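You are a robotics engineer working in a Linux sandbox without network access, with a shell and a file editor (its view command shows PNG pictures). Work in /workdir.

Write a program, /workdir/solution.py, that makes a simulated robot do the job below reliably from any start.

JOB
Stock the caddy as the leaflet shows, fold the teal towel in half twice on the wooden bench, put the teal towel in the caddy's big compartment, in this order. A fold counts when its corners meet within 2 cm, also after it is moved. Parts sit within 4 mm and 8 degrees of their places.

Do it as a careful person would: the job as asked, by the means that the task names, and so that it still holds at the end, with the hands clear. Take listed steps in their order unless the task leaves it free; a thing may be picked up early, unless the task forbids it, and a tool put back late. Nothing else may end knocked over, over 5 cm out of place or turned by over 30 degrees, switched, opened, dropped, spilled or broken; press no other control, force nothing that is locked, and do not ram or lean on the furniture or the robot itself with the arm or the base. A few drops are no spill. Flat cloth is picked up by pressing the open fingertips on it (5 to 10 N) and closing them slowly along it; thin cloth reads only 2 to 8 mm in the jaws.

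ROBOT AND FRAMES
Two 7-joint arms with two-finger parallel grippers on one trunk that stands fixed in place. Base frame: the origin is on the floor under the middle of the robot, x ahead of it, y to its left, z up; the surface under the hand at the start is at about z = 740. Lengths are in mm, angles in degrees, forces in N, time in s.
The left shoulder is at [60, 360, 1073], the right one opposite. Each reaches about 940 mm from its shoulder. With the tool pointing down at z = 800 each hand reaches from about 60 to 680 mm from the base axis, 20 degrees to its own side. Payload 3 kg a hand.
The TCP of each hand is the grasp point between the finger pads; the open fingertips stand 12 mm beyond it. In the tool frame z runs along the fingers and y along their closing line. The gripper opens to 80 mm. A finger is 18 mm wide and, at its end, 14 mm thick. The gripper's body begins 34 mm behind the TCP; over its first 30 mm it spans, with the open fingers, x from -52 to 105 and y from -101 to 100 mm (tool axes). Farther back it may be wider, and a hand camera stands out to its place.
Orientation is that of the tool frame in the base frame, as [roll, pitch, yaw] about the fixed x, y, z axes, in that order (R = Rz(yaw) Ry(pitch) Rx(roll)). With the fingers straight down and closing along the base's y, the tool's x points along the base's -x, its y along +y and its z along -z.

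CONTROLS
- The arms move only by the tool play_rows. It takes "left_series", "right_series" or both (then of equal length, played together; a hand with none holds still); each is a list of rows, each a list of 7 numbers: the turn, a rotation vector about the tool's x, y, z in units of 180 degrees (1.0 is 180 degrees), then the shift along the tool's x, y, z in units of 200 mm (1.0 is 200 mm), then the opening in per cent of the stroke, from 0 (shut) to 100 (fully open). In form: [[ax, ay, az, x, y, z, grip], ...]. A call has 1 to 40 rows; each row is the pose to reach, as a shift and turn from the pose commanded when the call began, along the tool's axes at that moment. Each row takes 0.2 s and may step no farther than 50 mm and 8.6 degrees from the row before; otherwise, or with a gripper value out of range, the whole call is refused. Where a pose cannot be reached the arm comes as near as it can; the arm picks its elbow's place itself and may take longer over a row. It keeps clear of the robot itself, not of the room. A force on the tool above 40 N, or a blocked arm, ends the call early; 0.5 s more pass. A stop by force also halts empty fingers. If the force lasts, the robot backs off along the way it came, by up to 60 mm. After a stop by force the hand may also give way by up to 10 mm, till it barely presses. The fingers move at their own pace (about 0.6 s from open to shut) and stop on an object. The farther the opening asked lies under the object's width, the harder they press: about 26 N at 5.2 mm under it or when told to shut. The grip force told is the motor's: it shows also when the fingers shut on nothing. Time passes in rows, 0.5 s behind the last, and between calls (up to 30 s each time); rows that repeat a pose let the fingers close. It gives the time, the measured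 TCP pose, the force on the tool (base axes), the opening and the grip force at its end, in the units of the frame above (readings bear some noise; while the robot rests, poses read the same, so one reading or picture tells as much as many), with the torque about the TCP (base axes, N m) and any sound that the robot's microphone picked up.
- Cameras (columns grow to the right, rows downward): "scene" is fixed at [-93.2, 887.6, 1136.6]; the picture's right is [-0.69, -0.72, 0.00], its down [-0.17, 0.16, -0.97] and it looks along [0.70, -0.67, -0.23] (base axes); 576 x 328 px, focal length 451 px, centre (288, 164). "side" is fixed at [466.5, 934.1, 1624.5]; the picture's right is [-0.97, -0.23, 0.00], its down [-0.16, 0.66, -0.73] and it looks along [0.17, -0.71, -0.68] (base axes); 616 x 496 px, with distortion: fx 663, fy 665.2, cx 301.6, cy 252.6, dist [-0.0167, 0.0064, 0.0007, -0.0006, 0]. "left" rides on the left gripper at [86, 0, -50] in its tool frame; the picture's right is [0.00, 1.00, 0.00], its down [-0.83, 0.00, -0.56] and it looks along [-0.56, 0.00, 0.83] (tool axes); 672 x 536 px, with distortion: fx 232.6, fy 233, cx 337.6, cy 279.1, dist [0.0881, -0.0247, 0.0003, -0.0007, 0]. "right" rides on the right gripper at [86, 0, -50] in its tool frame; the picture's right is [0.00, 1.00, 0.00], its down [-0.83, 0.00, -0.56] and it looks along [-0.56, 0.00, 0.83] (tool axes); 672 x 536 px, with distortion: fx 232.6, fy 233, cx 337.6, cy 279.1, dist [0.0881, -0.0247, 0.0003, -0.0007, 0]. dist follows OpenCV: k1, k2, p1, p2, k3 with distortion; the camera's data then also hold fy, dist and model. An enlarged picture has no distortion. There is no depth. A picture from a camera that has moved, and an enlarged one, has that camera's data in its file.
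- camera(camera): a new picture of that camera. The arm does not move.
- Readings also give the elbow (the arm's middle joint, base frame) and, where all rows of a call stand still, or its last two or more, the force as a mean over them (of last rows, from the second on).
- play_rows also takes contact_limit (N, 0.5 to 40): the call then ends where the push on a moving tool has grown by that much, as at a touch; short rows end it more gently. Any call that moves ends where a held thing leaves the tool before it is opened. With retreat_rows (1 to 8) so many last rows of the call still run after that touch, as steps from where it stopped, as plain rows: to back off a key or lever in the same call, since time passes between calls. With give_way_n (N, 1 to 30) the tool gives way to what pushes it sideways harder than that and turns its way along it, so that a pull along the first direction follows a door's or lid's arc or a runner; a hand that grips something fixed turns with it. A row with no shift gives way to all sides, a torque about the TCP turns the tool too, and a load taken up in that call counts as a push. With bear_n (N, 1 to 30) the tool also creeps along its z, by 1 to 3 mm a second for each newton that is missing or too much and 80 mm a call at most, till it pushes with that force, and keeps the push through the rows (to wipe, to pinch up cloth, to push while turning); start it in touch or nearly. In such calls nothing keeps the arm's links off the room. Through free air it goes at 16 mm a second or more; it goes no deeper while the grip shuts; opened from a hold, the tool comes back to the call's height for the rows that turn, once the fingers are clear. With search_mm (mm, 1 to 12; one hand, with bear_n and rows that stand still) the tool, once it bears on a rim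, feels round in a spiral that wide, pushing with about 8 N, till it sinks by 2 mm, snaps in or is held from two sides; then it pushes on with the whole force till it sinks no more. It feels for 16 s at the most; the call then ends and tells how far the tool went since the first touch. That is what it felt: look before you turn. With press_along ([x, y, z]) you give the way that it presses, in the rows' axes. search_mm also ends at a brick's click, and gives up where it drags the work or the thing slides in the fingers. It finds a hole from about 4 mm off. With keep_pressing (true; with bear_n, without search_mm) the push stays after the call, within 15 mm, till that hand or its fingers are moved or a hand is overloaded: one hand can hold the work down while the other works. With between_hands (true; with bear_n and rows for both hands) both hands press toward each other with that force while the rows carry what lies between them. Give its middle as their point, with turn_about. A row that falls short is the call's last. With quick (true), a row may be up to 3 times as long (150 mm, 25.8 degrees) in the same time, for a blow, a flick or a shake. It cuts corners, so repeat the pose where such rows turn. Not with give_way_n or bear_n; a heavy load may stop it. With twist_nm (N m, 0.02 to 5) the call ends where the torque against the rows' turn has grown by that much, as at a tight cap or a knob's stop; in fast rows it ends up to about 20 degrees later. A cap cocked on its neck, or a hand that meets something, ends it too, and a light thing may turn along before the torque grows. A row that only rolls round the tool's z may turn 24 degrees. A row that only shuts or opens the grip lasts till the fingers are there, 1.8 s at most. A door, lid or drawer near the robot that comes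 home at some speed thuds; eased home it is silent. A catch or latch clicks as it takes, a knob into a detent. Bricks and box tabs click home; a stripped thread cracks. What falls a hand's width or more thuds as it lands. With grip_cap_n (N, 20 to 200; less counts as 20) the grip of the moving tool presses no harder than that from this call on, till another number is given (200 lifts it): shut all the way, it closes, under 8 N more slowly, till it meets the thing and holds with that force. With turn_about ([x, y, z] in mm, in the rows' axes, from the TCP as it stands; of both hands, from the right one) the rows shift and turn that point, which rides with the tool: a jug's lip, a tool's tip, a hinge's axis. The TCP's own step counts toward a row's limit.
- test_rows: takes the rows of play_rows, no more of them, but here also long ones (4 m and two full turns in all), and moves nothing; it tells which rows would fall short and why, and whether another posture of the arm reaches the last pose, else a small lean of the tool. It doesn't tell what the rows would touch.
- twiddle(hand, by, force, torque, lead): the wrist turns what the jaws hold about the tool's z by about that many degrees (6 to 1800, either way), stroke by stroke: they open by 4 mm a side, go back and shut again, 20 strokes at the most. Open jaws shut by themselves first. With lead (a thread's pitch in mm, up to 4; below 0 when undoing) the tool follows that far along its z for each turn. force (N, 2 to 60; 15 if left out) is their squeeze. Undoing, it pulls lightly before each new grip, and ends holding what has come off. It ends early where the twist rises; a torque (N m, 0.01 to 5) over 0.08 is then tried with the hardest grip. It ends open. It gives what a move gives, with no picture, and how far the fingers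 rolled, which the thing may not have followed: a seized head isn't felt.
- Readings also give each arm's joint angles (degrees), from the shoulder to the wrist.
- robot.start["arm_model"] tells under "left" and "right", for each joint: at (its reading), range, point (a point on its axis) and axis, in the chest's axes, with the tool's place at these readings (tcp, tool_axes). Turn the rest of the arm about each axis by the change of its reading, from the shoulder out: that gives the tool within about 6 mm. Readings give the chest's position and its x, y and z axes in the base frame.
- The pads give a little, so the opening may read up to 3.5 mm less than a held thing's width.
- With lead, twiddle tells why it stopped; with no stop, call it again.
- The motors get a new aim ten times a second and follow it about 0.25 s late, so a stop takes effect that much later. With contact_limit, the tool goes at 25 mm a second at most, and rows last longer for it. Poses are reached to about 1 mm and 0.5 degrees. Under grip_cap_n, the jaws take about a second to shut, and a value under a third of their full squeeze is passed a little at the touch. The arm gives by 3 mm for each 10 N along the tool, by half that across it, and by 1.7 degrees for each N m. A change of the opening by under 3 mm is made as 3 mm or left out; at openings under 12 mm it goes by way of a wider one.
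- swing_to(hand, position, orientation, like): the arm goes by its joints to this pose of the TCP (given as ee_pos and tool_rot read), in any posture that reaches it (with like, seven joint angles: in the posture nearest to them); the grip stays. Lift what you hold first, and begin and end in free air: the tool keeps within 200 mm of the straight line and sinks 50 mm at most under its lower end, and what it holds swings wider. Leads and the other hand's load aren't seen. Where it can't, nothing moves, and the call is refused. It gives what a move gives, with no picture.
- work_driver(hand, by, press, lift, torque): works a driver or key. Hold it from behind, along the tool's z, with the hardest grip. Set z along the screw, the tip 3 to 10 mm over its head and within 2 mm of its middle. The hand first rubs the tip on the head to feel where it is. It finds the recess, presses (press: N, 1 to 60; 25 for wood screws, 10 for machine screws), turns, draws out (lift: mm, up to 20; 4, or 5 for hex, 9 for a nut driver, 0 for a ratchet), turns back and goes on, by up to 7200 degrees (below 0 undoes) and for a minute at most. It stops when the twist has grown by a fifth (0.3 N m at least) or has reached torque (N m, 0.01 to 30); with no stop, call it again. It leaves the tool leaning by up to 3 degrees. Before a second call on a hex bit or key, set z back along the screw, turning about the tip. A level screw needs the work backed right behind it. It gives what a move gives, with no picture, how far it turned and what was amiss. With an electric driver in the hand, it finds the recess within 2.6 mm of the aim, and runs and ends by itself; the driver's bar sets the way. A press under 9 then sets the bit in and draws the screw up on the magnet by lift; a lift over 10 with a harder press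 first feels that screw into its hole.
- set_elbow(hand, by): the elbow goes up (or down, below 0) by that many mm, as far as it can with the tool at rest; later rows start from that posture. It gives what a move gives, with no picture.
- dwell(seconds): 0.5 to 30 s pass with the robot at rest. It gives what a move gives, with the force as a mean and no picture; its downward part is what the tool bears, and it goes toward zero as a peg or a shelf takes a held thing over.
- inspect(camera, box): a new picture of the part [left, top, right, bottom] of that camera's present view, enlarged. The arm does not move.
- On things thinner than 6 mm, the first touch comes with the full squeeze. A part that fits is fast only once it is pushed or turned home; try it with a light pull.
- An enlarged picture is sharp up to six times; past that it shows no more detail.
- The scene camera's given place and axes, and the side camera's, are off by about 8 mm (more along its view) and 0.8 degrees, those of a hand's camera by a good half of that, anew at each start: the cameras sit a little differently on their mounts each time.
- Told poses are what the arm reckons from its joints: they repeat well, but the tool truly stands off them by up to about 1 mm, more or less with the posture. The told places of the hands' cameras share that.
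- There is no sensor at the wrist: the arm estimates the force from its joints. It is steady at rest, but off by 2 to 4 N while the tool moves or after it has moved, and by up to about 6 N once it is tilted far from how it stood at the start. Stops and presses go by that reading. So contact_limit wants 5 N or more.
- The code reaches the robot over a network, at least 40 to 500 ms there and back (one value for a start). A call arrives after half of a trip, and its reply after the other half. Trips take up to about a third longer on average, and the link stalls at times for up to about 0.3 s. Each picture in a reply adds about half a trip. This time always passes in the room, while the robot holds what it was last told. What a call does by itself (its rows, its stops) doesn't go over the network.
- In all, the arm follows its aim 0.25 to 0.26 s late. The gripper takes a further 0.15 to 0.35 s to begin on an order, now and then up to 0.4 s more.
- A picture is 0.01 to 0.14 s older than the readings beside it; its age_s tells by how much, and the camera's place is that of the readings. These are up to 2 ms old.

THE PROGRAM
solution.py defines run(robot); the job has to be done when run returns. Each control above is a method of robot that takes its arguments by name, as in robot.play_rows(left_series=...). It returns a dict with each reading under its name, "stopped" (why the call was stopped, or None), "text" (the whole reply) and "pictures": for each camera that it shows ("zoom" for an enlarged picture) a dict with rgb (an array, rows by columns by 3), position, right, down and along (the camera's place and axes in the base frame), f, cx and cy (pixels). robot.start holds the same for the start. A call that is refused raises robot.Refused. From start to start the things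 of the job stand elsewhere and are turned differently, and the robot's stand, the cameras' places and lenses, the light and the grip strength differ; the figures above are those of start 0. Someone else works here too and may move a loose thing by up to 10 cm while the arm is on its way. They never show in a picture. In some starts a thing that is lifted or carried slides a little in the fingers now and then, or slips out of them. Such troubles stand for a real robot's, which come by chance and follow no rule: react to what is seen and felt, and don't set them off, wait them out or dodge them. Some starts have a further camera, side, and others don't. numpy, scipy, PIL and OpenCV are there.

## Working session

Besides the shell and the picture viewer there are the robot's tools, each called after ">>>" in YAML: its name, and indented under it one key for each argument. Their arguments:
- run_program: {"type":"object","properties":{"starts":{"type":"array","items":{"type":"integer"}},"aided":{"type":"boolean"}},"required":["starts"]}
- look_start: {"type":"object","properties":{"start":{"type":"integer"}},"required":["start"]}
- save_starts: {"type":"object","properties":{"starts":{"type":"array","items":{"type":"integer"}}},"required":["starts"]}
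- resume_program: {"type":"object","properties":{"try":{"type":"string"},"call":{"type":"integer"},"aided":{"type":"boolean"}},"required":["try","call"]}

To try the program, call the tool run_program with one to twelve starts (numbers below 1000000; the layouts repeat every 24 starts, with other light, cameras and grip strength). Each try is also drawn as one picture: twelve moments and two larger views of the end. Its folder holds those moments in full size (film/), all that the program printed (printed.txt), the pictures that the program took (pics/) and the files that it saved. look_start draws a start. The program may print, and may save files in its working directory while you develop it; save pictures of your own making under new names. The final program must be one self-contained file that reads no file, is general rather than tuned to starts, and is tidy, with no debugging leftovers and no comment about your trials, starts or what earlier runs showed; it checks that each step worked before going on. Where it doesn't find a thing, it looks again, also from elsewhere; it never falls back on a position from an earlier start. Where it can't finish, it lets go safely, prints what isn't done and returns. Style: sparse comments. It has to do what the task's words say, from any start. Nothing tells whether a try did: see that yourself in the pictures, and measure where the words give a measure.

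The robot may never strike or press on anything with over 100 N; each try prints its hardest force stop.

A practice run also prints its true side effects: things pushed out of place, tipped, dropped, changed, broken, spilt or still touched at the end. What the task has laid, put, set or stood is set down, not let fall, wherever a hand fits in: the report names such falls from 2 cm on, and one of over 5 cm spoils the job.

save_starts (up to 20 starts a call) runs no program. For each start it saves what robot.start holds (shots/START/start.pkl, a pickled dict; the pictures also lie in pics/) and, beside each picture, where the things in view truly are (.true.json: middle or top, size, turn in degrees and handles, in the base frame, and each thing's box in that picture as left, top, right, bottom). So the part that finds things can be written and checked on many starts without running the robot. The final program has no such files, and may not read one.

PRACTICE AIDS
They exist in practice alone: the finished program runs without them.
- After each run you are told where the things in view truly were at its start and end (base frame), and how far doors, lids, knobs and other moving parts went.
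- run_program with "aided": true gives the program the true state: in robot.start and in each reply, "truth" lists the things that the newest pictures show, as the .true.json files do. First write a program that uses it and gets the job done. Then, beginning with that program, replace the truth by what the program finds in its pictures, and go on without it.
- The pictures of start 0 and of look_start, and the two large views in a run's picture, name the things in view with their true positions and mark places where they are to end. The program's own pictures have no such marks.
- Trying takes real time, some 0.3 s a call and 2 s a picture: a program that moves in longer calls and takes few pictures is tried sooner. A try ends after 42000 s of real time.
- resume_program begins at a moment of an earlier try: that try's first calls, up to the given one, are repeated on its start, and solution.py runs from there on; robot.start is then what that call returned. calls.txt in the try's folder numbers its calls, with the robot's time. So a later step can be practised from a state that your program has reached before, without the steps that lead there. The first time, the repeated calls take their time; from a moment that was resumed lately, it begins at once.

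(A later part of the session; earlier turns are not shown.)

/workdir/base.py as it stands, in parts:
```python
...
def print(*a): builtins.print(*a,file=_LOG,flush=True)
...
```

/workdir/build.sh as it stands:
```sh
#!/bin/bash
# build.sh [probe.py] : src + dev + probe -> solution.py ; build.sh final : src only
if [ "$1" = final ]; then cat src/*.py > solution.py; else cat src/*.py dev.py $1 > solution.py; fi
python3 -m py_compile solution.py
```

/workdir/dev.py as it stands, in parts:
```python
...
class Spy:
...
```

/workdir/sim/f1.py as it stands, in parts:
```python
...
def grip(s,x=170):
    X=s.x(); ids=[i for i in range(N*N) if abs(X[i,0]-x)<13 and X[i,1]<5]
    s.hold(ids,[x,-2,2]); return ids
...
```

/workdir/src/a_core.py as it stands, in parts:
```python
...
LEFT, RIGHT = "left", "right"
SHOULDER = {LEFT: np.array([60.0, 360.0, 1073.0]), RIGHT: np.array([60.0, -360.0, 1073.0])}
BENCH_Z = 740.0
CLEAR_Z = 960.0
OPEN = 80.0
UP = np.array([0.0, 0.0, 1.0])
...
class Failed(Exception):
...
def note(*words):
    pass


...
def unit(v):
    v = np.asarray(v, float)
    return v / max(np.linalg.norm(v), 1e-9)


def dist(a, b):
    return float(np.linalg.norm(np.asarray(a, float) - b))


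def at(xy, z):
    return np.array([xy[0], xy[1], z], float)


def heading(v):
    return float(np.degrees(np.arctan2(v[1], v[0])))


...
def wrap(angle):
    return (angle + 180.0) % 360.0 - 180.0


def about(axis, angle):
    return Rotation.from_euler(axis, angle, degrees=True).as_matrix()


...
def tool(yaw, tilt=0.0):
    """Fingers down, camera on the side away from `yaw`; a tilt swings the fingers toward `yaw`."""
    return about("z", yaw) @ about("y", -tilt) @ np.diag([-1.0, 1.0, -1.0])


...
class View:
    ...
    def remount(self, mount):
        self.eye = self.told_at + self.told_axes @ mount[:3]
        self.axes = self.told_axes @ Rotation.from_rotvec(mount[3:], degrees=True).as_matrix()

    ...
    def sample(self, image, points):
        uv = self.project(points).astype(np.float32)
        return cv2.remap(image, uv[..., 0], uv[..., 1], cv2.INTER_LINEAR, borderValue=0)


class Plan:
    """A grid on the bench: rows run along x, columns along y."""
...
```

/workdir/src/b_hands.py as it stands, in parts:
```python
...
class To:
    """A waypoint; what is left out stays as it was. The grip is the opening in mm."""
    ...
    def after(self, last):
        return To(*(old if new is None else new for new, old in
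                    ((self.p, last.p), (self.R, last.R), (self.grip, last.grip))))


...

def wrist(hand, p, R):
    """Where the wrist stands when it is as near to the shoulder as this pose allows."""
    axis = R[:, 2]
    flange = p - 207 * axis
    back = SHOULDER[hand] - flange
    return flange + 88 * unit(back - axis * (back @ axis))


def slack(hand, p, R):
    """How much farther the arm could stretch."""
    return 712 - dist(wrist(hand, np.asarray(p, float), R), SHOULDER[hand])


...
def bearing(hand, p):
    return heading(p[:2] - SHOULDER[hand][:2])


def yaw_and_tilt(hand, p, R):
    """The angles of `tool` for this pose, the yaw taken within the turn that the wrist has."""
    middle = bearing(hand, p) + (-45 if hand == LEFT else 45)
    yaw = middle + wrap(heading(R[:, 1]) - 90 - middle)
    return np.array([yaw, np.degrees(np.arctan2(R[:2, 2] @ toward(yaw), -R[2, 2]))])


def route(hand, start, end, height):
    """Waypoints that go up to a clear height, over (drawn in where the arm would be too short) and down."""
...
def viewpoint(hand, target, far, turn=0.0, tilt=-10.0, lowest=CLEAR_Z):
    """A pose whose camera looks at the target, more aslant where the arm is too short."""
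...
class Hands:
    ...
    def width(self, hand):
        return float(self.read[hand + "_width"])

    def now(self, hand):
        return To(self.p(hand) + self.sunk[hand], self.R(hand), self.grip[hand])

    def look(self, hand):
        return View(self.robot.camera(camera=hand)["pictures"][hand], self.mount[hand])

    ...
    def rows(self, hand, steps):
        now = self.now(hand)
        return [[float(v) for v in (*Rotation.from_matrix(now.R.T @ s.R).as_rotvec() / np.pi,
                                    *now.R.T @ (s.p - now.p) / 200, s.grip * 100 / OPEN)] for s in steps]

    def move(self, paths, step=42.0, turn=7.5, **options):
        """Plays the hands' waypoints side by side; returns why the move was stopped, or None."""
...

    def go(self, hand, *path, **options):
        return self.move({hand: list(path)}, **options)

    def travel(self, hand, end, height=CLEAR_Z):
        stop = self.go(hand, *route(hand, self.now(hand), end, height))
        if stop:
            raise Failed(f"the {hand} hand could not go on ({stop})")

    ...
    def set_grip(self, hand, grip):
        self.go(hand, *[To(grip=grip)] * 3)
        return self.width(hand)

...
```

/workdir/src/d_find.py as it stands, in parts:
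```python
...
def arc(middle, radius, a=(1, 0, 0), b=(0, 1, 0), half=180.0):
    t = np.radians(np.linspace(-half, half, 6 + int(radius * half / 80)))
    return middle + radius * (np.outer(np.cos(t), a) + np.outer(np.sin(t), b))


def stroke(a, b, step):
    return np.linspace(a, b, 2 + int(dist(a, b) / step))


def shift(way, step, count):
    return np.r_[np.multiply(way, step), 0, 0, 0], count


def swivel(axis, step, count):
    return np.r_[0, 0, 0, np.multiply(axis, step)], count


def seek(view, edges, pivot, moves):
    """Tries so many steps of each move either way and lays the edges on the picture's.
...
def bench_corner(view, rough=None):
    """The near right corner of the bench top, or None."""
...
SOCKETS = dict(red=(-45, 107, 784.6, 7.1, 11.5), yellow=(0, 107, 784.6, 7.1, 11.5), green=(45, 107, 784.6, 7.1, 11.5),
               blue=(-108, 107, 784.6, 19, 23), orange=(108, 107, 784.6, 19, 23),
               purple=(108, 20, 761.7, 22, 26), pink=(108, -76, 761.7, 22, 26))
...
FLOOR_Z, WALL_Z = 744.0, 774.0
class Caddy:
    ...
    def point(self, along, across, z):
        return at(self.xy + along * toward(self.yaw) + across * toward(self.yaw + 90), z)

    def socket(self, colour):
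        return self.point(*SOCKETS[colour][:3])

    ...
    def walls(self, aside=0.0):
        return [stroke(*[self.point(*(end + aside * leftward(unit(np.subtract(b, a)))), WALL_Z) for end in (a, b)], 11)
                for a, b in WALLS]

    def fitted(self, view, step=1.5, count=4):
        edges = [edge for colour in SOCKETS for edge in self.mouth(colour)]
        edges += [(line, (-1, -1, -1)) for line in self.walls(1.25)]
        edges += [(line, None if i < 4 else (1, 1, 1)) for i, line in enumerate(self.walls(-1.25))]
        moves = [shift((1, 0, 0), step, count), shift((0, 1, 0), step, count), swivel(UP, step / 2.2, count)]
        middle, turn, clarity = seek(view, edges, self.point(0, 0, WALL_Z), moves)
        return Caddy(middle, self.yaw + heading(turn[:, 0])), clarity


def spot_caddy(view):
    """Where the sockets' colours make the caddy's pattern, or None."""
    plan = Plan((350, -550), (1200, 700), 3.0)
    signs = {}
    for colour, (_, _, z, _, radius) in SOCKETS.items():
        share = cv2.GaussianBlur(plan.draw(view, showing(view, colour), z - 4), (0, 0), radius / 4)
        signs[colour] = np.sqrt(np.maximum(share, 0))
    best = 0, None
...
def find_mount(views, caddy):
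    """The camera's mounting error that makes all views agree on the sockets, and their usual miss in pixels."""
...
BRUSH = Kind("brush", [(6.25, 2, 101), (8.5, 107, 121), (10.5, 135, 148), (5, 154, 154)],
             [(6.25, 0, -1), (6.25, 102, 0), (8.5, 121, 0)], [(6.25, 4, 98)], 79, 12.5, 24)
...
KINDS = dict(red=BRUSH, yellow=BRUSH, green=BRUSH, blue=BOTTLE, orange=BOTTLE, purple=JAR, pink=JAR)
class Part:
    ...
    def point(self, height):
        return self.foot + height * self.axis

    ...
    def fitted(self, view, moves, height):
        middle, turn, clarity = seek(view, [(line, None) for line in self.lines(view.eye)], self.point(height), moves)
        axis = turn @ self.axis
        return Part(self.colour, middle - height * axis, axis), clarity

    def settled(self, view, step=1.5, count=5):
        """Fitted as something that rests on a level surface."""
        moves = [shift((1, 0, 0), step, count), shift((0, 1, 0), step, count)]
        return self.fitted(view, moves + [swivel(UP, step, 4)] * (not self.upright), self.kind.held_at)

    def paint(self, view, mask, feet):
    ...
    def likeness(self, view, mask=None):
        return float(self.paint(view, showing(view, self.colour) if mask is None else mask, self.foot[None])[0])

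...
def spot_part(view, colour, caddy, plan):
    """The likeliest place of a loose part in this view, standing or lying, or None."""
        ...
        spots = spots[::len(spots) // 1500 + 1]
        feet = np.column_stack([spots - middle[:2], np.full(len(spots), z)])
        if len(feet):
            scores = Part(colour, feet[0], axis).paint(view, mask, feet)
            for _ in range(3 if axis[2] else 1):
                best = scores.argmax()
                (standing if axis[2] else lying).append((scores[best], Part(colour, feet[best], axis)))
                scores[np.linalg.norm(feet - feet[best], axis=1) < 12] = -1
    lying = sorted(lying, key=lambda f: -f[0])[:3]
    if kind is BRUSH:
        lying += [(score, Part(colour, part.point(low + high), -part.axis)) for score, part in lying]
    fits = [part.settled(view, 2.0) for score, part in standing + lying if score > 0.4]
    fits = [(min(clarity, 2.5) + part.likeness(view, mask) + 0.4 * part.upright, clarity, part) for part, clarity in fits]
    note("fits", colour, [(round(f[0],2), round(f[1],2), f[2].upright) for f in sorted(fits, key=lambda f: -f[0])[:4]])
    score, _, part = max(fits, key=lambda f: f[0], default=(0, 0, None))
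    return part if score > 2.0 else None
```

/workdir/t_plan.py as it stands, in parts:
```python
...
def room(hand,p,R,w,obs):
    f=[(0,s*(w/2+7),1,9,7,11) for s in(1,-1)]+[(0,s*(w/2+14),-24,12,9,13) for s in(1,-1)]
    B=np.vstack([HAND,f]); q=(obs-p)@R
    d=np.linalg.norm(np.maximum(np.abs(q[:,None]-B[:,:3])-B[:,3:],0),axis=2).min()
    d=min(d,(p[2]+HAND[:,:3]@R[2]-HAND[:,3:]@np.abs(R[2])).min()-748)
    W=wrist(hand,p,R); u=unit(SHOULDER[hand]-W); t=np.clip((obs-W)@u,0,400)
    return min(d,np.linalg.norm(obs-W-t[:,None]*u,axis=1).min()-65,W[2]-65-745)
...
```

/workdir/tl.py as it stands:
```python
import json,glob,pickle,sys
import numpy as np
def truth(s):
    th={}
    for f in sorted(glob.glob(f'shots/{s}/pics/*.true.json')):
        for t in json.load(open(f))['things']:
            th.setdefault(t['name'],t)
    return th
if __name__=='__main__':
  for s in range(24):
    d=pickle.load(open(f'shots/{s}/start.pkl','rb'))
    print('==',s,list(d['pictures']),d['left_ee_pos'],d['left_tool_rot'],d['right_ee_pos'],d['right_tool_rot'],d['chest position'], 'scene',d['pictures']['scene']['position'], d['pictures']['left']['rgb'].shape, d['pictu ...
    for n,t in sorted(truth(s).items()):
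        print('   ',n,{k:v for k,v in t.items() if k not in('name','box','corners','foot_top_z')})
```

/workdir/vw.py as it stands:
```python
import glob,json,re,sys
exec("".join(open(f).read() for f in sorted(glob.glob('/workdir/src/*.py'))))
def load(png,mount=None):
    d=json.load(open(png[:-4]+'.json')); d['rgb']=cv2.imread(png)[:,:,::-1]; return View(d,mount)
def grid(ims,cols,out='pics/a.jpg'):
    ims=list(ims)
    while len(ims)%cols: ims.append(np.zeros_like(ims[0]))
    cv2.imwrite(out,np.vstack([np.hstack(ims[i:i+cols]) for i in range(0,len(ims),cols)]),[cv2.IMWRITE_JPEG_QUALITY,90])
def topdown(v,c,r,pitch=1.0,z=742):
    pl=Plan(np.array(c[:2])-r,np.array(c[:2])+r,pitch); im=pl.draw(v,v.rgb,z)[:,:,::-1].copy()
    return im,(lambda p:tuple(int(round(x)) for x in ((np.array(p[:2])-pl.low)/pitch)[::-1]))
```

```bash
cd /workdir && python3 - <<'E'
s=open('src/d_find.py').read()
i=s.index('    lying = sorted(lying')
s=s[:i]+'''    lying = sorted(lying, key=lambda f: -f[0])[:3]
    if kind is BRUSH:
        lying = [(score, part.ferrule_ahead(view)) for score, part in lying]
    fits = [part.settled(view, 2.0) for score, part in standing + lying if score > 0.4]
    fits = [(clarity + part.likeness(view, mask) + 0.4 * part.upright, part) for part, clarity in fits]
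    score, part = max(fits, key=lambda f: f[0], default=(0, None))
    note("spotted", colour, score * 10)
    return part if score > 2.25 else None
'''
s=s.replace('''        return self.fitted(view, moves + [swivel(UP, step, 4)] * (not self.upright), self.kind.held_at)
''','''        moves += [shift(UP, step / 2, 2) if self.upright else swivel(UP, step, 4)]
        return self.fitted(view, moves, self.kind.held_at)

    def ferrule_ahead(self, view):
        """This brush, or the same handle the other way round, whichever ends in the black ferrule."""
        ways = self, Part(self.colour, self.point(102), -self.axis)
        return min(ways, key=lambda way: view.sample(view.rgb, stroke(way.point(107), way.point(116), 2)[None]).mean())
''')
open('src/d_find.py','w').write(s)
s=open('src/b_hands.py').read()
s=s.replace('''def wrist(hand, p, R):
    """Where the wrist stands when it is as near to the shoulder as this pose allows."""
    axis = R[:, 2]
    flange = p - 207 * axis
    back = SHOULDER[hand] - flange
    return flange + 88 * unit(back - axis * (back @ axis))
''','''def wrist(hand, p, R):
    """Where the wrist stands when it is as near to the shoulder as this pose allows."""
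    axis = R[:, 2]
    flange = p - 207 * axis
    back = SHOULDER[hand] - flange
    return flange + 88 * unit(back - axis * (back @ axis))
''')
s=s.replace('''    def go(self, hand, *path, **options):''','''    def can(self, hand, path):
        last, steps = self.now(hand), []
        for waypoint in path:
            last = waypoint.after(last)
            steps.append(last)
        reply = self.robot.test_rows(**{hand + "_series": self.rows(hand, steps)})["text"]
        note("test", reply[:150])
        return "every row is in reach" in reply

    def go(self, hand, *path, **options):''')
open('src/b_hands.py','w').write(s)
E
cat > src/e_room.py <<'E'


# ---------------------------------------------------------------- room for the hand

# middle and half size of the boxes that make up the hand, in the tool's axes
HAND_BOXES = np.array([(0, 0, -73, 25, 101, 37), (-40, 0, -66, 12, 18, 19), (91, 0, -66, 18, 18, 18),
                       (50, 0, -85, 30, 8, 16), (0, 0, -200, 44, 44, 90), (0, 65, -130, 35, 30, 20)], float)
FINGER_BOXES = np.array([(0, 7, 3, 9, 7, 9), (0, 10, -12, 10, 8, 6), (0, 14, -27, 12, 9, 9)], float)
AMPLE = 14.0


def clearance(hand, p, R, opening, cloud):
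    """How near the hand and forearm come to these points, or to the bench."""
    finger = FINGER_BOXES + (0, opening / 2, 0, 0, 0, 0)
    boxes = np.vstack([HAND_BOXES, finger, finger * (1, -1, 1, 1, 1, 1)])
    beyond = np.abs(((cloud - p) @ R)[:, None] - boxes[:, :3]) - boxes[:, 3:]
    hand_gap = (np.linalg.norm(np.maximum(beyond, 0), axis=2) + np.minimum(beyond.max(2), 0)).min()
    bench_gap = (p[2] + HAND_BOXES[:, :3] @ R[2] - HAND_BOXES[:, 3:] @ np.abs(R[2])).min() - FLOOR_Z - 3
    joint = wrist(hand, p, R)
    arm = unit(SHOULDER[hand] - joint)
    nearest = joint + np.outer(np.clip((cloud - joint) @ arm, 0, 400), arm)
    return min(hand_gap, bench_gap, np.linalg.norm(cloud - nearest, axis=1).min() - 65, joint[2] - 65 - FLOOR_Z)


def wrist_twist(hand, p, R):
    turn = heading((wrist(hand, p, R) - p) @ R) * (1 if hand == LEFT else -1)
    return wrap(turn + 45) - 45


def merit(hand, p, R, opening, cloud):
    """The lesser of room and reach, up to what is ample; below 0 where the pose won't do."""
    reach = 0.6 * (slack(hand, p, R) + 4)
    if reach < 0 or not -200 < wrist_twist(hand, p, R) < 110 or R[:, 2] @ unit(p - SHOULDER[hand]) < -0.2:
        return -99.0
    return min(reach, clearance(hand, p, R, opening, cloud), AMPLE) - abs(wrist_twist(hand, p, R)) / 90


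def poses_at(hand, p, tilt, opening, cloud):
    """The hand's poses with this tilt at a point, with their merits, the best first."""
    near = cloud[np.linalg.norm(cloud - p, axis=1) < np.where(cloud[:, 2] > 800, 420, 210)]
    near = near if len(near) else cloud
    turns = [tool(bearing(hand, p) + turn, tilt) for turn in range(-180, 180, 9)]
    rated = [(merit(hand, p, R, opening, near), To(p, R)) for R in turns]
    return sorted([r for r in rated if r[0] > -2], key=lambda r: -r[0])


class Room:
    """What is known to stand on the bench."""

    def __init__(self, corner, caddy):
        self.corner, self.caddy, self.parts = corner, caddy, {}
        self.leaflet = np.array([at(caddy.xy + (205 + 0.58 * z, y), BENCH_Z + z)
                                 for z in range(0, 270, 24) for y in range(-216, 217, 24)])
        self.plan = Plan(corner + 5, (caddy.xy[0] + 260, corner[1] + 1235), 3.0)
        self.stocked = []

    def seated(self, colour):
        return Part(colour, at(self.caddy.socket(colour), FLOOR_Z))

    def cloud(self, without=None):
        sockets = [arc(self.caddy.socket(c), SOCKETS[c][4])[::3] for c in SOCKETS]
        parts = [self.seated(c) if c in self.stocked else self.parts[c] for c in {*self.parts, *self.stocked} - {without}]
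        return np.vstack([self.leaflet, *self.caddy.walls(), *sockets, *[part.cloud() for part in parts]])
E
cat > src/f_stock.py <<'E'


# ---------------------------------------------------------------- stocking

LEAFLET_STEPS = (("red", "yellow", "green"), ("blue", "orange"), ("purple", "pink"))
PARKED = {LEFT: To((400, 560, 1050), tool(0)), RIGHT: To((400, -560, 1050), tool(0))}
OVER_ALL_Z = 912.0
OTHER = {LEFT: RIGHT, RIGHT: LEFT}


def tilts_for(part):
    if part.upright:
        return 0, 15, -15, 30, -30, 42, -42, 52, -52
    return (62,) if part.kind is BRUSH else (62, -62)


def placings(hand, room, colour, foot, tilt):
    """Poses from which to let a part go at its place, the best first."""
    kind, cloud, found = KINDS[colour], room.cloud(colour), []
    for early in (0, 6, 12):
        poses = poses_at(hand, foot + (kind.held_at + early) * UP, tilt, kind.opening, cloud)
        found += [(score - early / 4 - abs(tilt) / 40, pose) for score, pose in poses]
        if poses and poses[0][0] > AMPLE - 3:
            break
    return sorted(found, key=lambda f: -f[0])


def graspings(hand, room, part, tilt):
    p = part.point(part.kind.held_at)
    if part.upright:
        return poses_at(hand, p, tilt, part.kind.opening, room.cloud(part.colour))
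    R = tool(heading(part.axis), tilt - 90) if tilt > 0 else tool(heading(-part.axis), tilt + 90)
    return [(AMPLE, To(p + 4.5 * UP, R))] * int(slack(hand, p, R) > 0)


def stocking_order(caddy):
    """The leaflet's steps; within a step, the farthest socket first."""
    return [c for step in LEAFLET_STEPS for c in sorted(step, key=lambda c: -dist(caddy.socket(c), SHOULDER[LEFT]))]


def outlook(room, caddy):
    """The merit of the hardest placing if the caddy stood there."""
    trial, worst = Room(room.corner, room.caddy), AMPLE
    trial.caddy, trial.parts = caddy, room.parts
    for colour in stocking_order(caddy):
        best, foot = -9.0, trial.seated(colour).foot
        hands = (LEFT,) if KINDS[colour] is BRUSH else (LEFT, RIGHT)
        for hand, tilt in [(h, t) for h in hands for t in tilts_for(room.parts[colour])]:
            if best < min(worst, 6):
                best = max([best] + [score for score, _ in placings(hand, trial, colour, foot, tilt)[:1]])
        worst = min(worst, best)
        trial.stocked.append(colour)
    return worst
E
cat > t_out.py <<'E'
exec(open('vw.py').read())
from tl import truth
import time
def mkroom(s):
    T=truth(s); c=Caddy(T['grey caddy']['centre'],T['grey caddy']['yaw']); c0=np.array(T['wooden bench']['top'][:2])-[410,620]
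    r=Room(c0,c)
    for k,kind in KINDS.items():
        t=T.get(k+' '+kind.name)
        if t is None: t=dict(centre=list(c0+{'red':(132,855),'yellow':(132,815),'green':(132,895),'purple':(264,819),'pink':(264,891),'blue':(338,821),'orange':(338,889)}[k])+[758],foot_top_z=[744])
        r.parts[k]=Part(k,np.array(t['centre'])-[77,0,0],(1,0,0)) if kind is BRUSH else Part(k,at(t['centre'],t['foot_top_z'][0]))
    return r
if __name__=='__main__':
  for s in eval(sys.argv[1]):
    r=mkroom(s); t=time.time(); o=[]
    for dx in (0,20,38):
        o.append(round(outlook(r,Caddy(r.caddy.xy-[dx,0],r.caddy.yaw)),1))
        if o[-1]>=5: break
    g=[round(max([-9]+[x[0] for ti in tilts_for(p) for x in graspings(LEFT,r,p,ti)[:1]])) for p in r.parts.values()]
    print(s,r.caddy.xy,r.caddy.yaw,*o,g,round(time.time()-t,1),flush=True)
E
python3 t_out.py 'range(0,24,2)' > /tmp/a & python3 t_out.py 'range(1,24,2)' > /tmp/b; wait; sort -n /tmp/a /tmp/b
```

```text
0 [726.  94.] -110.0 1.2 3.8 3.9 [14, 14, 14, 14, 14, 13, 13] 1.6
1 [780.  45.] -123.0 -4.2 0.3 0.7 [14, 14, 14, 14, 14, 13, 14] 1.3
2 [802. 132.] -92.0 -1.3 4.7 4.6 [14, 14, 14, 14, 14, 13, 13] 1.5
3 [744.  43.] 105.0 5.9 [14, 14, 14, 14, 14, 13, 13] 0.9
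4 [724.  17.] 84.0 5.1 [14, 14, 14, 14, 13, 13, 13] 1.0
5 [735. -21.] -162.0 -3.1 -0.0 -0.1 [14, 14, 14, 14, 14, 14, 14] 1.8
6 [701. 140.] -90.0 4.0 3.8 3.9 [14, 14, 14, 14, 14, 13, 14] 1.6
7 [733.  38.] 27.0 1.7 6.3 [14, 14, 14, 14, 14, 10, 13] 1.7
8 [713.  70.] -76.0 4.0 3.9 3.8 [14, 14, 14, 14, 14, 13, 13] 1.8
9 [795. 101.] -110.0 1.3 1.6 1.7 [14, 14, 14, 14, 14, 13, 13] 1.3
10 [720.  27.] -13.0 6.0 [14, 14, 14, 14, 14, 9, 13] 1.2
11 [736. -32.] 68.0 5.0 [14, 14, 14, 14, 14, 13, 14] 1.0
12 [728. 109.] -178.0 -2.5 6.0 [14, 14, 14, 14, 14, 13, 13] 1.4
13 [702. 123.] -78.0 3.3 3.2 3.3 [14, 14, 14, 14, 14, 13, 13] 1.6
14 [720.  16.] -79.0 3.7 3.6 3.5 [14, 14, 14, 14, 14, 14, 13] 1.7
15 [738. -65.] 142.0 5.2 [14, 14, 14, 14, 14, 14, 14] 0.8
16 [730. -27.] 8.0 5.4 [14, 14, 14, 14, 14, 13, 14] 1.2
17 [741. -44.] -121.0 -0.3 1.5 1.1 [14, 14, 14, 14, 14, 14, 13] 1.3
18 [738. -57.] 124.0 4.5 4.5 4.8 [14, 14, 14, 14, 14, 14, 14] 1.7
19 [731.  67.] -169.0 -3.1 3.1 4.4 [14, 14, 14, 13, 13, 13, 13] 2.3
20 [748. 154.] -124.0 0.7 1.8 2.5 [14, 14, 14, 13, 13, 14, 13] 1.5
21 [729.  -1.] -165.0 -0.2 2.2 1.8 [14, 14, 14, 14, 14, 14, 14] 1.7
22 [702. 162.] -80.0 4.3 4.2 4.1 [14, 14, 14, 14, 14, 14, 13] 1.7
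23 [761. -15.] 80.0 4.9 4.5 4.7 [14, 14, 14, 14, 14, 13, 14] 1.5
```

```bash
cd /workdir && cat > t_o2.py <<'E'
exec(open('t_out.py').read().split("if __name__")[0])
for s in eval(sys.argv[1]):
    r=mkroom(s); r.caddy=Caddy(r.caddy.xy-[float(sys.argv[2]),0],r.caddy.yaw); out=[]
    for k in stocking_order(r.caddy):
        foot=r.seated(k).foot; res=[]
        for hand in ((LEFT,) if KINDS[k] is BRUSH else (LEFT,RIGHT)):
            res+=[(x[0]-3*(hand==RIGHT),x[1],t,hand) for t in tilts_for(r.parts[k]) for x in placings(hand,r,k,foot,t)[:1]]
        if not res: out.append(k+' NONE')
        else:
            sc,P,t,hand=max(res,key=lambda f:f[0]); y=yaw_and_tilt(hand,P.p,P.R)[0]
            if sc<5 or hand==RIGHT: out.append('%s %s %.0f t%d y%d e%d sl%d cl%d tw%d'%(k[:2],hand[0],sc,t,y-bearing(hand,P.p),P.p[2]-744-KINDS[k].held_at,slack(hand,P.p,P.R),clearance(hand,P.p,P.R,KINDS[k].opening,r.cloud(k)),wrist_twist(hand,P.p,P.R)))
        r.stocked.append(k)
    print(s,' | '.join(out))
E
python3 t_o2.py 0,1,5,6,9,17,20,21,19,13 38
```

```text
0 re l 4 t62 y-8 e6 sl107 cl7 tw-39
1 ye l 4 t62 y0 e6 sl40 cl7 tw0 | gr l 1 t62 y0 e0 sl42 cl2 tw0
5 ye l 4 t62 y-27 e6 sl74 cl8 tw-70 | gr l -0 t62 y-36 e0 sl92 cl2 tw-79 | bl r 4 t15 y-26 e12 sl25 cl11 tw29
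6 ye l 4 t62 y-27 e12 sl155 cl9 tw-73 | re l 4 t62 y0 e6 sl157 cl7 tw0
9 ye l 2 t62 y0 e6 sl46 cl4 tw0
17 ye l 1 t62 y0 e6 sl31 cl4 tw0
20 ye l 5 t62 y0 e6 sl107 cl7 tw0 | gr l 2 t62 y-9 e6 sl119 cl5 tw-40
21 ye l 4 t62 y-27 e6 sl94 cl7 tw-71 | gr l 2 t62 y-36 e6 sl115 cl5 tw-80 | bl r 6 t15 y-26 e6 sl29 cl11 tw29
19 gr l 4 t62 y90 e12 sl31 cl10 tw106 | bl r 6 t15 y9 e6 sl15 cl10 tw-10
13 re l 3 t62 y18 e6 sl176 cl7 tw64
```

```bash
cd /workdir && python3 - <<'E'
s=open('src/e_room.py').read()
s=s.replace('''    return min(reach, clearance(hand, p, R, opening, cloud), AMPLE) - abs(wrist_twist(hand, p, R)) / 90
''','''    gaps = [clearance(hand, p + share * backing(R), R, opening, cloud) for share in ((0, 0.5, 1) if backing(R).any() else (0,))]
    return min(reach, *gaps, AMPLE) - abs(wrist_twist(hand, p, R)) / 90
''')
s=s.replace('''def merit(''','''def backing(R):
    """A hand that comes from the side backs off before it rises."""
    return -32 * R[:, 2] * (R[2, 2] > -0.55)


def merit(''')
open('src/e_room.py','w').write(s)

s=open('src/d_find.py').read()
s=s.replace('''        moves = [shift((1, 0, 0), step, count), shift((0, 1, 0), step, count), swivel(UP, step / 2.2, count)]
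        middle, turn, clarity = seek(view, edges, self.point(0, 0, WALL_Z), moves)
        return Caddy(middle, self.yaw + heading(turn[:, 0])), clarity
''','''        moves = [shift((1, 0, 0), step, count), shift((0, 1, 0), step, count), swivel(UP, step / 2.2, count)]
        middle, turn, clarity = seek(view, edges, self.point(0, 0, WALL_Z), moves)
        return Caddy(middle, self.yaw + heading(turn[:, 0])), clarity

    def aim(self, view, colour, taken):
        """A socket's mouth as a near view shows it, from its own rim and those of its free neighbours."""
        near = [c for c in SOCKETS if c not in taken and dist(self.socket(c), self.socket(colour)) < 100]
        edges = [edge for c in near + [colour] for edge in self.mouth(c)]
        moves = [shift(way, 0.8, 3) for way in np.eye(3)] + [swivel(UP, 0.4, 2)]
        middle, _, clarity = seek(view, edges, self.socket(colour), moves)
        return middle, clarity
''')
s=s.replace('''    def ferrule_ahead(''','''    def in_jaws(self, view, R):
        """Fitted as something that may have slid or swung between the pads."""
        across = np.cross(R[:, 1], self.axis)
        moves = [shift(across, 1.5, 5), shift(self.axis, 1.5, 6), swivel(R[:, 1], 1.5, 7)]
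        part, _ = self.fitted(view, moves, self.kind.held_at)
        moves = [shift(across, 0.5, 2), shift(self.axis, 0.5, 2), swivel(R[:, 1], 0.5, 2), shift(R[:, 1], 0.6, 3)]
        return part.fitted(view, moves, self.kind.held_at)

    def carried(self, start, end):
        turn = end.R @ start.R.T
        return Part(self.colour, end.p + turn @ (self.foot - start.p), turn @ self.axis)

    def ferrule_ahead(''')
open('src/d_find.py','w').write(s)
E
cat >> src/f_stock.py <<'E'


def transfer(hands, room, hand, part, foot):
    """The best grasp and placing that the arm can do: (merit, grasp, placing), or None."""
    options = []
    for tilt in tilts_for(part):
        places = placings(hand, room, part.colour, foot, tilt)
        grasps = graspings(hand, room, part, tilt) if places else []
        options += [(min(g + 2, p) + g / 20, grasp, place) for g, grasp in grasps[:6:2] for p, place in places[:14]]
    height, refused = OVER_ALL_Z + part.kind.held_at, []
    for score, grasp, place in sorted(options, key=lambda o: -o[0]):
        if len(refused) > 25:
            break
        if grasp in refused or place in refused:
            continue
        there = route(hand, hands.now(hand), grasp, height)
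        if not hands.can(hand, there):
            refused.append(grasp)
        elif not hands.can(hand, there + route(hand, grasp, place, height) + [To(place.p + backing(place.R))]):
            refused.append(place)
        else:
            note("transfer", hand, part.colour, score, "refused", len(refused), "grasp", yaw_and_tilt(hand, grasp.p, grasp.R), "place", yaw_and_tilt(hand, place.p, place.R), place.p[2] - foot[2] - part.kind.held_at)
            return score, grasp, place
    return None


def make_way(hands, hand):
    other = OTHER[hand]
    if dist(hands.p(other), PARKED[other].p) > 30:
        hands.travel(other, PARKED[other], 1020)


def find_caddy(hands, hand, near):
    for far, turn, tilt in ((330, 0, -15), (400, 30, 0), (400, -30, 0)):
        hands.travel(hand, viewpoint(hand, at(near, WALL_Z), far, turn, tilt, 1020), 1020)
        view = hands.look(hand)
        caddy = spot_caddy(view)
        if caddy is not None:
            caddy, clarity = caddy.fitted(view)
            if clarity > 1.5:
                return caddy
    raise Failed("the caddy is not to be seen")


def find_parts(hands, room, wanted):
    """Looks over the bench till these parts are found, and notes all loose ones on the way."""
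    make_way(hands, LEFT)
    missing = set(wanted)
    for offset, turn in (((70, 310), 0), ((90, 420), -30), ((40, 250), 40), ((0, 20), 0), ((-90, 170), -40), ((0, -230), 0)):
        hands.travel(LEFT, viewpoint(LEFT, at(room.caddy.xy + offset, 760), 350, turn, -15, 1000), 1000)
        hands.set_grip(LEFT, OPEN)
        view = hands.look(LEFT)
        for colour in set(KINDS) - set(room.stocked):
            part = spot_part(view, colour, room.caddy, room.plan)
            if part is not None:
                room.parts[colour] = part
                missing.discard(colour)
        if not missing:
            return
    raise Failed("not found: " + ", ".join(f"the {c} {KINDS[c].name}" for c in missing))


def pick(hands, room, hand, part, grasp):
    """Takes a part; returns where it was when the fingers closed, or None."""
    kind = part.kind
    hands.travel(hand, To(grasp.p + 80 * UP, grasp.R, kind.opening), OVER_ALL_Z + kind.held_at)
    view = hands.look(hand)
    seen, clarity = part.settled(view)
    note("before grasp", seen.foot, seen.foot - part.foot, "clarity", clarity * 10, "like", seen.likeness(view) * 10)
    if clarity < 1.35 or seen.likeness(view) < 0.45:
        return None
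    p = grasp.p + seen.point(kind.held_at) - part.point(kind.held_at)
    R = grasp.R if part.upright else about("z", heading(seen.axis) - heading(part.axis)) @ grasp.R
    hands.go(hand, To(p + 32 * UP, R), step=25)
    path = [To(p)] if part.upright else [To(p + 6 * UP), *[To(grip=kind.width + 3)] * 3, To(p)]
    hands.go(hand, *path, step=10, contact_limit=8)
    if hands.p(hand)[2] < p[2] + 7 and abs(hands.set_grip(hand, 0) - kind.width + 1) < 4:
        note("holds", hands.width(hand), hands.p(hand) - p)
        return seen
    note("MISSED", hands.width(hand), hands.p(hand) - p)
    let_go(hands, hand, kind)
    return None


def let_go(hands, hand, kind):
    hands.set_grip(hand, kind.opening)
    now = hands.now(hand)
    hands.go(hand, To(now.p + backing(now.R) * (now.R[2, 0] < 0)), step=12)
    hands.go(hand, To(hands.p(hand) + 70 * UP), step=20)


def holding(hands, hand, kind):
    return hands.width(hand) > min(kind.width, 16) - 5


def line_up(hands, room, hand, held, into_socket, foot, gap):
    """Brings the held part upright and `gap` mm over its place; returns the part as it is then, or None."""
    colour = held.colour
    for _ in range(4):
        view, now = hands.look(hand), hands.now(hand)
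        held, clarity = held.in_jaws(view, now.R)
        target, sure = foot, 9
        if into_socket:
            caddy, sure = room.caddy.fitted(view)
            if sure < 1.4:
                note("caddy lost", sure * 10)
                return None
            room.caddy = caddy
            target, sure = caddy.aim(view, colour, room.stocked)
        lean = np.cross(held.axis, UP)
        miss = target + gap * UP - held.foot
        note("line up: in hand", (held.point(held.kind.held_at) - now.p) @ now.R, "lean", np.degrees(lean @ now.R[:, 1]), "clar", clarity * 10, sure * 10, "aim", target - room.caddy.socket(colour), "miss", miss)
        straight = np.linalg.norm(lean) < 0.025
        R = now.R if straight else Rotation.from_rotvec(lean).as_matrix() @ now.R
        end = To(target + gap * UP - R @ now.R.T @ (held.foot - now.p), R)
        if hands.go(hand, end, To(), step=8) or not holding(hands, hand, held.kind):
            return None
        held = held.carried(now, hands.now(hand))
        if straight and np.linalg.norm(miss[:2]) < 1.0:
            break
    return held, target


def set_down(hands, room, hand, held, place, foot, into_socket):
    """Lowers the held part to its place and lets go; tells whether it got there."""
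    kind = held.kind
    depth = SOCKETS[held.colour][2] - FLOOR_Z if into_socket else 0
    early = place.p[2] - foot[2] - kind.held_at if into_socket else -3
    over = To(place.p + (depth + 22 - early) * UP, place.R)
    start = hands.now(hand)
    if hands.go(hand, *route(hand, start, over, OVER_ALL_Z + kind.held_at), step=36) or not holding(hands, hand, kind):
        return False
    held = held.carried(start, hands.now(hand))
    for nudge in (0, 1.2, -1.2, 2.4, -2.4):
        lined = line_up(hands, room, hand, held, into_socket, foot, 20)
        if lined is None:
            return False
        held, mouth = lined
        start = hands.now(hand)
        p = start.p + mouth - held.foot + nudge * np.cross(start.R[:, 1], UP)
        hands.go(hand, To(p + 5 * UP), To(), step=10)
        hands.go(hand, To(p + (early + 1 - depth) * UP), step=5, contact_limit=7)
        sunk = p[2] - hands.p(hand)[2]
        note("sunk", sunk, "of", depth - early - 1, hands.read[hand + "_ft_force"], hands.width(hand))
        if sunk > depth - max(early, 0) - 6 and (sunk > 4 or not into_socket):
            let_go(hands, hand, kind)
            return True
        hands.go(hand, To(start.p), step=10)
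    return False


def in_place(view, room, colour):
    seated = room.seated(colour)
    seen, clarity = seated.settled(view, 1.0)
    note("in place?", colour, seen.foot - seated.foot, clarity * 10, seen.likeness(view) * 10)
    return seen.likeness(view) > 0.35


def relay_spot(room):
    """The place in the big compartment that both hands reach most easily."""
    spots = [room.caddy.point(u, v, FLOOR_Z) for u in (-80, -35, 10) for v in (-75, -28, 15)]
    return min(spots, key=lambda p: max(dist(p, shoulder) for shoulder in SHOULDER.values()))


def choose_move(hands, room, part):
    """Which hand takes the part where: (hand, grasp, placing, foot, whether that is its socket)."""
    foot = room.seated(part.colour).foot
    left = transfer(hands, room, LEFT, part, foot)
    to_beat = -2 if left is None else left[0] + 2
    if to_beat < 4 and part.upright:
        right = transfer(hands, room, RIGHT, part, foot)
        if right is not None and right[0] > to_beat:
            return RIGHT, *right[1:], foot, True
        spot = relay_spot(room)
        right = transfer(hands, room, RIGHT, Part(part.colour, spot), foot)
        if right is not None and right[0] > to_beat:
            relay = transfer(hands, room, LEFT, part, spot)
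            if relay is not None:
                return LEFT, *relay[1:], spot, False
    if left is None:
        raise Failed(f"no way to bring the {part.colour} {part.kind.name} to its socket")
    return LEFT, *left[1:], foot, True


def seat(hands, room, colour):
    for _ in range(6):
        part = room.parts[colour]
        hand, grasp, place, foot, into_socket = choose_move(hands, room, part)
        make_way(hands, hand)
        held = pick(hands, room, hand, part, grasp)
        if held is not None and set_down(hands, room, hand, held, place, foot, into_socket):
            if not into_socket:
                room.parts[colour] = Part(colour, foot)
                continue
            if in_place(hands.look(hand), room, colour):
                room.stocked.append(colour)
                return
        if holding(hands, hand, part.kind) and hands.grip[hand] == 0:
            raise Failed("still holding")
        find_parts(hands, room, [colour])
    raise Failed(f"the {colour} {KINDS[colour].name} is not in its socket")


def draw_caddy_near(hands, room):
    """Pulls the caddy a little toward the robot by its wall, where its far sockets are out of reach."""
    caddy = room.caddy
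    outlooks = {pull: outlook(room, Caddy(caddy.xy - (pull, 0), caddy.yaw)) for pull in (0, 20, 36)}
    pull = min(p for p, score in outlooks.items() if score > min(max(outlooks.values()) - 1, 3))
    note("outlooks", list(outlooks.values()), "pull", pull)
    if not pull:
        return
    holds = [(caddy.point(-143.7, v, 766), 90) for v in (-80, -28, 25)] + [(caddy.point(u, -133.6, 766), 0) for u in (-90, -35, 20)]
    holds += [(caddy.point(73.6, -28, 766), 90)]
    poses = [To(p, tool(caddy.yaw + way + flip, tilt), 18) for p, way in holds for flip in (0, 180) for tilt in (0, 15, -15, -30, -42)]
    cloud = room.cloud()
    for pose in sorted(poses, key=lambda w: -merit(LEFT, w.p, w.R, 18, cloud) - 2 * -w.R[2, 2])[:8]:
        end = To(pose.p - (pull, 0, 0))
        if merit(LEFT, pose.p, pose.R, 18, cloud) > 0 and hands.can(LEFT, route(LEFT, hands.now(LEFT), pose, CLEAR_Z) + [end]):
            hands.travel(LEFT, To(pose.p + 60 * UP, pose.R, 18))
            seen, clarity = caddy.fitted(hands.look(LEFT))
            if clarity > 1.5 and dist(seen.xy, caddy.xy) < 4 and not hands.go(LEFT, pose, step=10, contact_limit=8):
                hands.set_grip(LEFT, 0)
                hands.go(LEFT, end, To(), step=6)
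                hands.set_grip(LEFT, 18)
            hands.go(LEFT, To(hands.p(LEFT) + 60 * UP), step=15)
            break
    room.caddy = find_caddy(hands, LEFT, caddy.xy)


def stock_caddy(hands, room):
    find_parts(hands, room, KINDS)
    draw_caddy_near(hands, room)
    for colour in stocking_order(room.caddy):
        seat(hands, room, colour)


def get_bearings(hands):
    """Finds the bench and the caddy, and trues both hand cameras on the caddy's sockets."""
    hands.move({RIGHT: [To((560, -380, 1080), tool(0, -10), OPEN)], LEFT: [To((600, 170, 1090), tool(0), OPEN)]})
    bench_view = hands.look(RIGHT)
    caddy = spot_caddy(hands.look(LEFT)) or find_caddy(hands, LEFT, (740, 50))
    for hand in (RIGHT, LEFT):
        make_way(hands, hand)
        for _ in range(3):
            views = []
            for turn, tilt, far in ((-55, -10, 280), (0, -15, 260), (55, -10, 280), (0, 15, 400)):
                hands.travel(hand, viewpoint(hand, caddy.point(15, 25, WALL_Z), far, turn, tilt))
                views.append(hands.look(hand))
            hands.mount[hand], seen, miss = find_mount(views, caddy)
            note("mount", hands.mount[hand], miss * 100)
            if miss < 0.6:
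                caddy = seen
                break
            hands.mount[hand] = np.zeros(6)
            caddy = find_caddy(hands, hand, caddy.xy)
        else:
            raise Failed("the caddy's sockets are not clearly seen")
    bench_view.remount(hands.mount[RIGHT])
    return Room(bench_corner(bench_view), caddy)
E
cat > q16.py <<'E'
DEV_TOWEL=False
def run(robot):
    robot = Spy(robot); h = Hands(robot)
    try:
        room = get_bearings(h)
        stock_caddy(h, room)
    except Failed as e:
        note("FAILED", e); print("FAILED", e)
    h.travel(LEFT, PARKED[LEFT], 1020)
E
./build.sh q16.py; python3 t_o2.py 0,1,5,6,9,17,20,21,19,13 36; python3 t_p1.py 5 | sed 's/np.False_/L/g; s/np.True_/U/g' | cut -c1-100 | head -8
```

```text
0 re l 4 t62 y-9 e6 sl105 cl7 tw-39
1 ye l 4 t62 y0 e6 sl38 cl7 tw0 | gr l 0 t62 y-9 e0 sl43 cl2 tw-37
5 ye l 4 t62 y-26 e6 sl73 cl8 tw-70 | gr l -0 t62 y-36 e0 sl90 cl2 tw-79 | bl r 4 t15 y-26 e12 sl23 cl11 tw29
6 ye l 4 t62 y-27 e12 sl153 cl9 tw-73 | re l 4 t62 y0 e6 sl155 cl7 tw0
9 ye l 2 t62 y0 e6 sl44 cl4 tw0
17 ye l 1 t62 y0 e6 sl30 cl4 tw0
20 ye l 5 t62 y0 e6 sl105 cl7 tw0 | gr l 2 t62 y-8 e6 sl118 cl5 tw-39
21 ye l 4 t62 y-27 e6 sl92 cl7 tw-71 | gr l 2 t62 y-36 e6 sl113 cl5 tw-80 | bl r 6 t15 y-26 e6 sl27 cl11 tw29
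19 gr l 4 t62 y90 e12 sl29 cl10 tw105 | bl r 6 t15 y9 e0 sl13 cl9 tw-10
13 re l 3 t62 y18 e6 sl174 cl7 tw64Traceback (most recent call last):
  File "/workdir/t_p1.py", line 7, in <module>
    for s in eval(sys.argv[1]):
             ~~~~^^^^^^^^^^^^^
TypeError: 'int' object is not iterable
```

>>> run_program:
  starts: [0,3]
  aided: true

```text
start 0: the program ran to its end; ended at 89 s after 45 calls; force stops 0; side effects: caddy green is still touched; picture: runs/041_start0/film.png
truly, at the start (base frame, mm): grey caddy middle [726.0, 94.0, 762.0], turned -110.0 degrees; green brush middle [652.0, 425.0, 758.0], turned -90.0 degrees; red brush middle [652.0, 385.0, 758.0], turned -90.0 degrees; yellow brush middle [652.0, 345.0, 758.0], turned -90.0 degrees; orange bottle middle [858.0, 419.0, 805.0], turned -90.0 degrees; blue bottle middle [858.0, 351.0, 805.0], turned -90.0 degrees; purple jar middle [784.0, 349.0, 768.0], turned -90.0 degrees; pink jar middle [784.0, 421.0, 768.0], turned -90.0 degrees; teal towel middle [691.0, -304.0, 759.0], its own corners [[695.0, -267.0, 742.0], [781.0, -342.0, 741.0], [719.0, -344.0, 783.0], [552.0, -250.0, 741.0]], 34% lying open; wooden bench top [930.0, 150.0, 740.0], turned -90.0 degrees; caddy's big compartment top [712.0, 136.0, 744.0], turned -110.0 degrees
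truly, at the end (base frame, mm): grey caddy middle [708.0, 94.0, 762.0], turned -110.0 degrees; green brush middle [403.0, 560.0, 1042.0], turned -90.0 degrees; red brush middle [652.0, 386.0, 758.0], turned -91.0 degrees; yellow brush middle [652.0, 346.0, 758.0], turned -91.0 degrees; orange bottle middle [858.0, 419.0, 805.0], turned -90.0 degrees; blue bottle middle [858.0, 351.0, 805.0], turned -90.0 degrees; purple jar middle [784.0, 349.0, 768.0], turned -90.0 degrees; pink jar middle [784.0, 421.0, 768.0], turned -90.0 degrees; teal towel middle [691.0, -304.0, 759.0], its own corners [[695.0, -267.0, 742.0], [781.0, -342.0, 741.0], [719.0, -344.0, 783.0], [552.0, -250.0, 741.0]], 34% lying open; wooden bench top [930.0, 150.0, 740.0], turned -90.0 degrees; caddy's big compartment top [694.0, 137.0, 744.0], turned -110.0 degrees
FAILED still holding

start 3: the program ran to its end; ended at 79 s after 39 calls; force stops 0; side effects: caddy red is still touched; picture: runs/041_start3/film.png
truly, at the start (base frame, mm): grey caddy middle [744.0, 43.0, 762.0], turned 105.0 degrees; green brush middle [652.0, 375.0, 758.0], turned -90.0 degrees; red brush middle [652.0, 335.0, 758.0], turned -90.0 degrees; yellow brush middle [652.0, 295.0, 758.0], turned -90.0 degrees; orange bottle middle [860.0, 420.0, 801.0], turned -21.0 degrees; blue bottle middle [846.0, 293.0, 805.0], turned 167.0 degrees; purple jar middle [784.0, 299.0, 768.0], turned -90.0 degrees; pink jar middle [784.0, 371.0, 768.0], turned -90.0 degrees; teal towel middle [671.0, -364.0, 758.0], its own corners [[691.0, -338.0, 741.0], [737.0, -435.0, 741.0], [688.0, -403.0, 791.0], [577.0, -264.0, 741.0]], 29% lying open; wooden bench top [930.0, 100.0, 740.0], turned -90.0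 degrees; caddy's big compartment top [780.0, 16.0, 744.0], turned 105.0 degrees; white drying tray middle [730.0, 334.0, 749.0], turned -90.0 degrees
truly, at the end (base frame, mm): grey caddy middle [744.0, 43.0, 762.0], turned 105.0 degrees; green brush middle [652.0, 375.0, 758.0], turned -90.0 degrees; red brush middle [399.0, 561.0, 1046.0], turned -90.0 degrees; yellow brush middle [652.0, 295.0, 758.0], turned -90.0 degrees; orange bottle middle [860.0, 420.0, 801.0], turned -21.0 degrees; blue bottle middle [846.0, 293.0, 805.0], turned 167.0 degrees; purple jar middle [784.0, 299.0, 768.0], turned -90.0 degrees; pink jar middle [784.0, 371.0, 768.0], turned -90.0 degrees; teal towel middle [671.0, -364.0, 758.0], its own corners [[691.0, -338.0, 741.0], [737.0, -435.0, 741.0], [688.0, -403.0, 791.0], [577.0, -264.0, 741.0]], 29% lying open; wooden bench top [930.0, 100.0, 740.0], turned -90.0 degrees; caddy's big compartment top [780.0, 16.0, 744.0], turned 105.0 degrees
FAILED still holding
```

```bash
cd /workdir && cat runs/041_start0/log.txt | cut -c1-220; grep -v spotted runs/041_start3/log.txt | cut -c1-220; ls runs/041_start0/pics runs/041_start3/pics | grep left.png
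```

```text
  3   3.4 caddy votes 5.8
 12  19.0 marks 28
 12  19.0 mount [3.2,4.4,-5.8,-0.5,-0.6,0.4] 39.9
 21  37.9 marks 28
 21  37.9 mount [-0.8,0.1,-2.6,-0.9,-0.2,0.2] 20.1
 24  44.5 spotted green 28.8
 24  44.5 spotted purple 27.7
 24  44.5 spotted orange 25.1
 24  44.5 spotted blue 28.9
 24  44.5 spotted red 30.2
 24  44.5 spotted yellow 32.4
 24  44.5 spotted pink 30.8
 24  44.5 outlooks [1.4,3.7,3.8] pull 20
 25  44.5 test every row is in reach
 34  65.8 caddy votes 5.5
 35  65.8 test every row is in reach
 36  65.8 test every row is in reach
 36  65.8 transfer left green 10.1 refused 0 grasp [-0.4,-28] place [-25.3,62] 12.0
 38  70.5 before grasp [576,425,758] [-0.4,-0.2,0] clarity 22.6 like 10.0
 40  75.0 stopped stopped in row 7 (left hand): the force on the tool changed by as much as was asked; the commanded pose now lies on the row's line, as far along as the tool got
 41  76.6 holds 11.8 [-0,1.2,4.2]
 43  82.2 line up: in hand [-6.6,1,13.7] lean -10.7 clar 25.3 46.2 aim [2.7,-0.4,-1.9] miss [-1.6,0.8,-4.5]
 44  83.6 short left [778,21,879] [790,15,884] [31.2,57.4,-9.3,91,-4.3,-32.8,11.1]
 44  83.6 FAILED still holding
  3   2.4 caddy votes 5.6
 12  20.1 marks 28
 12  20.1 mount [-3.4,1.8,2.8,-0,-0.3,0.3] 15.8
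 21  41.2 marks 28
 21  41.2 mount [-2.6,-2.6,-1.2,-0.6,0.1,0.4] 13.5
 24  48.0 outlooks [6,5.7,5.5] pull 0
 25  48.0 test every row is in reach
 26  48.0 test every row is in reach
 26  48.0 transfer left red 10.1 refused 0 grasp [-0.2,-28] place [-33.4,62] 12.0
 28  54.8 before grasp [574,334,758] [0.7,-0.5,0] clarity 25.1 like 10.0
 31  61.3 holds 11.9 [0.2,0.3,-0.4]
 33  68.2 line up: in hand [-4.1,-0.1,6.2] lean -5.0 clar 25.7 50.7 aim [1.4,-0.5,-0.5] miss [-0.9,1.6,-2.1]
 35  70.2 line up: in hand [-4.1,-0.4,7.1] lean 1.5 clar 25.3 42.4 aim [2.4,-1.5,-0.8] miss [-4.2,2.8,-0.6]
 37  71.9 line up: in hand [-7.6,-0.4,13.9] lean -8.5 clar 25.2 42.5 aim [2.1,-0.7,-0.6] miss [3.6,-2.3,-1.2]
 38  73.5 short left [638,-20,880] [643,-25,884] [108,99,-78,114,164,43,-73]
 38  73.5 FAILED still holding
000_left.png
003_left.png
019_left.png
022_left.png
024_left.png
027_left.png
031_left.png
035_left.png
044_left.png
049_left.png
056_left.png
000_left.png
003_left.png
019_left.png
022_left.png
024_left.png
027_left.png
031_left.png
036_left.png
043_left.png
045_left.png
047_left.png
```

```bash
cd /workdir && cat runs/041_start3/calls.txt | tail -22 | cut -c1-200; python3 - <<'E'
exec(open('vw.py').read())
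grid([cv2.imread(f) for f in ['runs/041_start0/pics/056_left.png','runs/041_start3/pics/043_left.png','runs/041_start3/pics/047_left.png']],3)
E
```

```text
18 38.4 s play_rows
19 38.6 s camera
20 41.2 s play_rows
21 41.4 s camera
22 46.8 s play_rows
23 48.0 s play_rows
24 48.2 s camera
25 52.5 s test_rows
26 52.7 s test_rows
27 54.8 s play_rows
28 55.0 s camera
29 56.3 s play_rows
30 59.6 s play_rows
31 61.3 s play_rows
32 68.2 s play_rows
33 68.4 s camera
34 70.2 s play_rows
35 70.3 s camera
36 71.9 s play_rows
37 72.1 s camera
38 73.5 s play_rows
39 78.7 s play_rows
```

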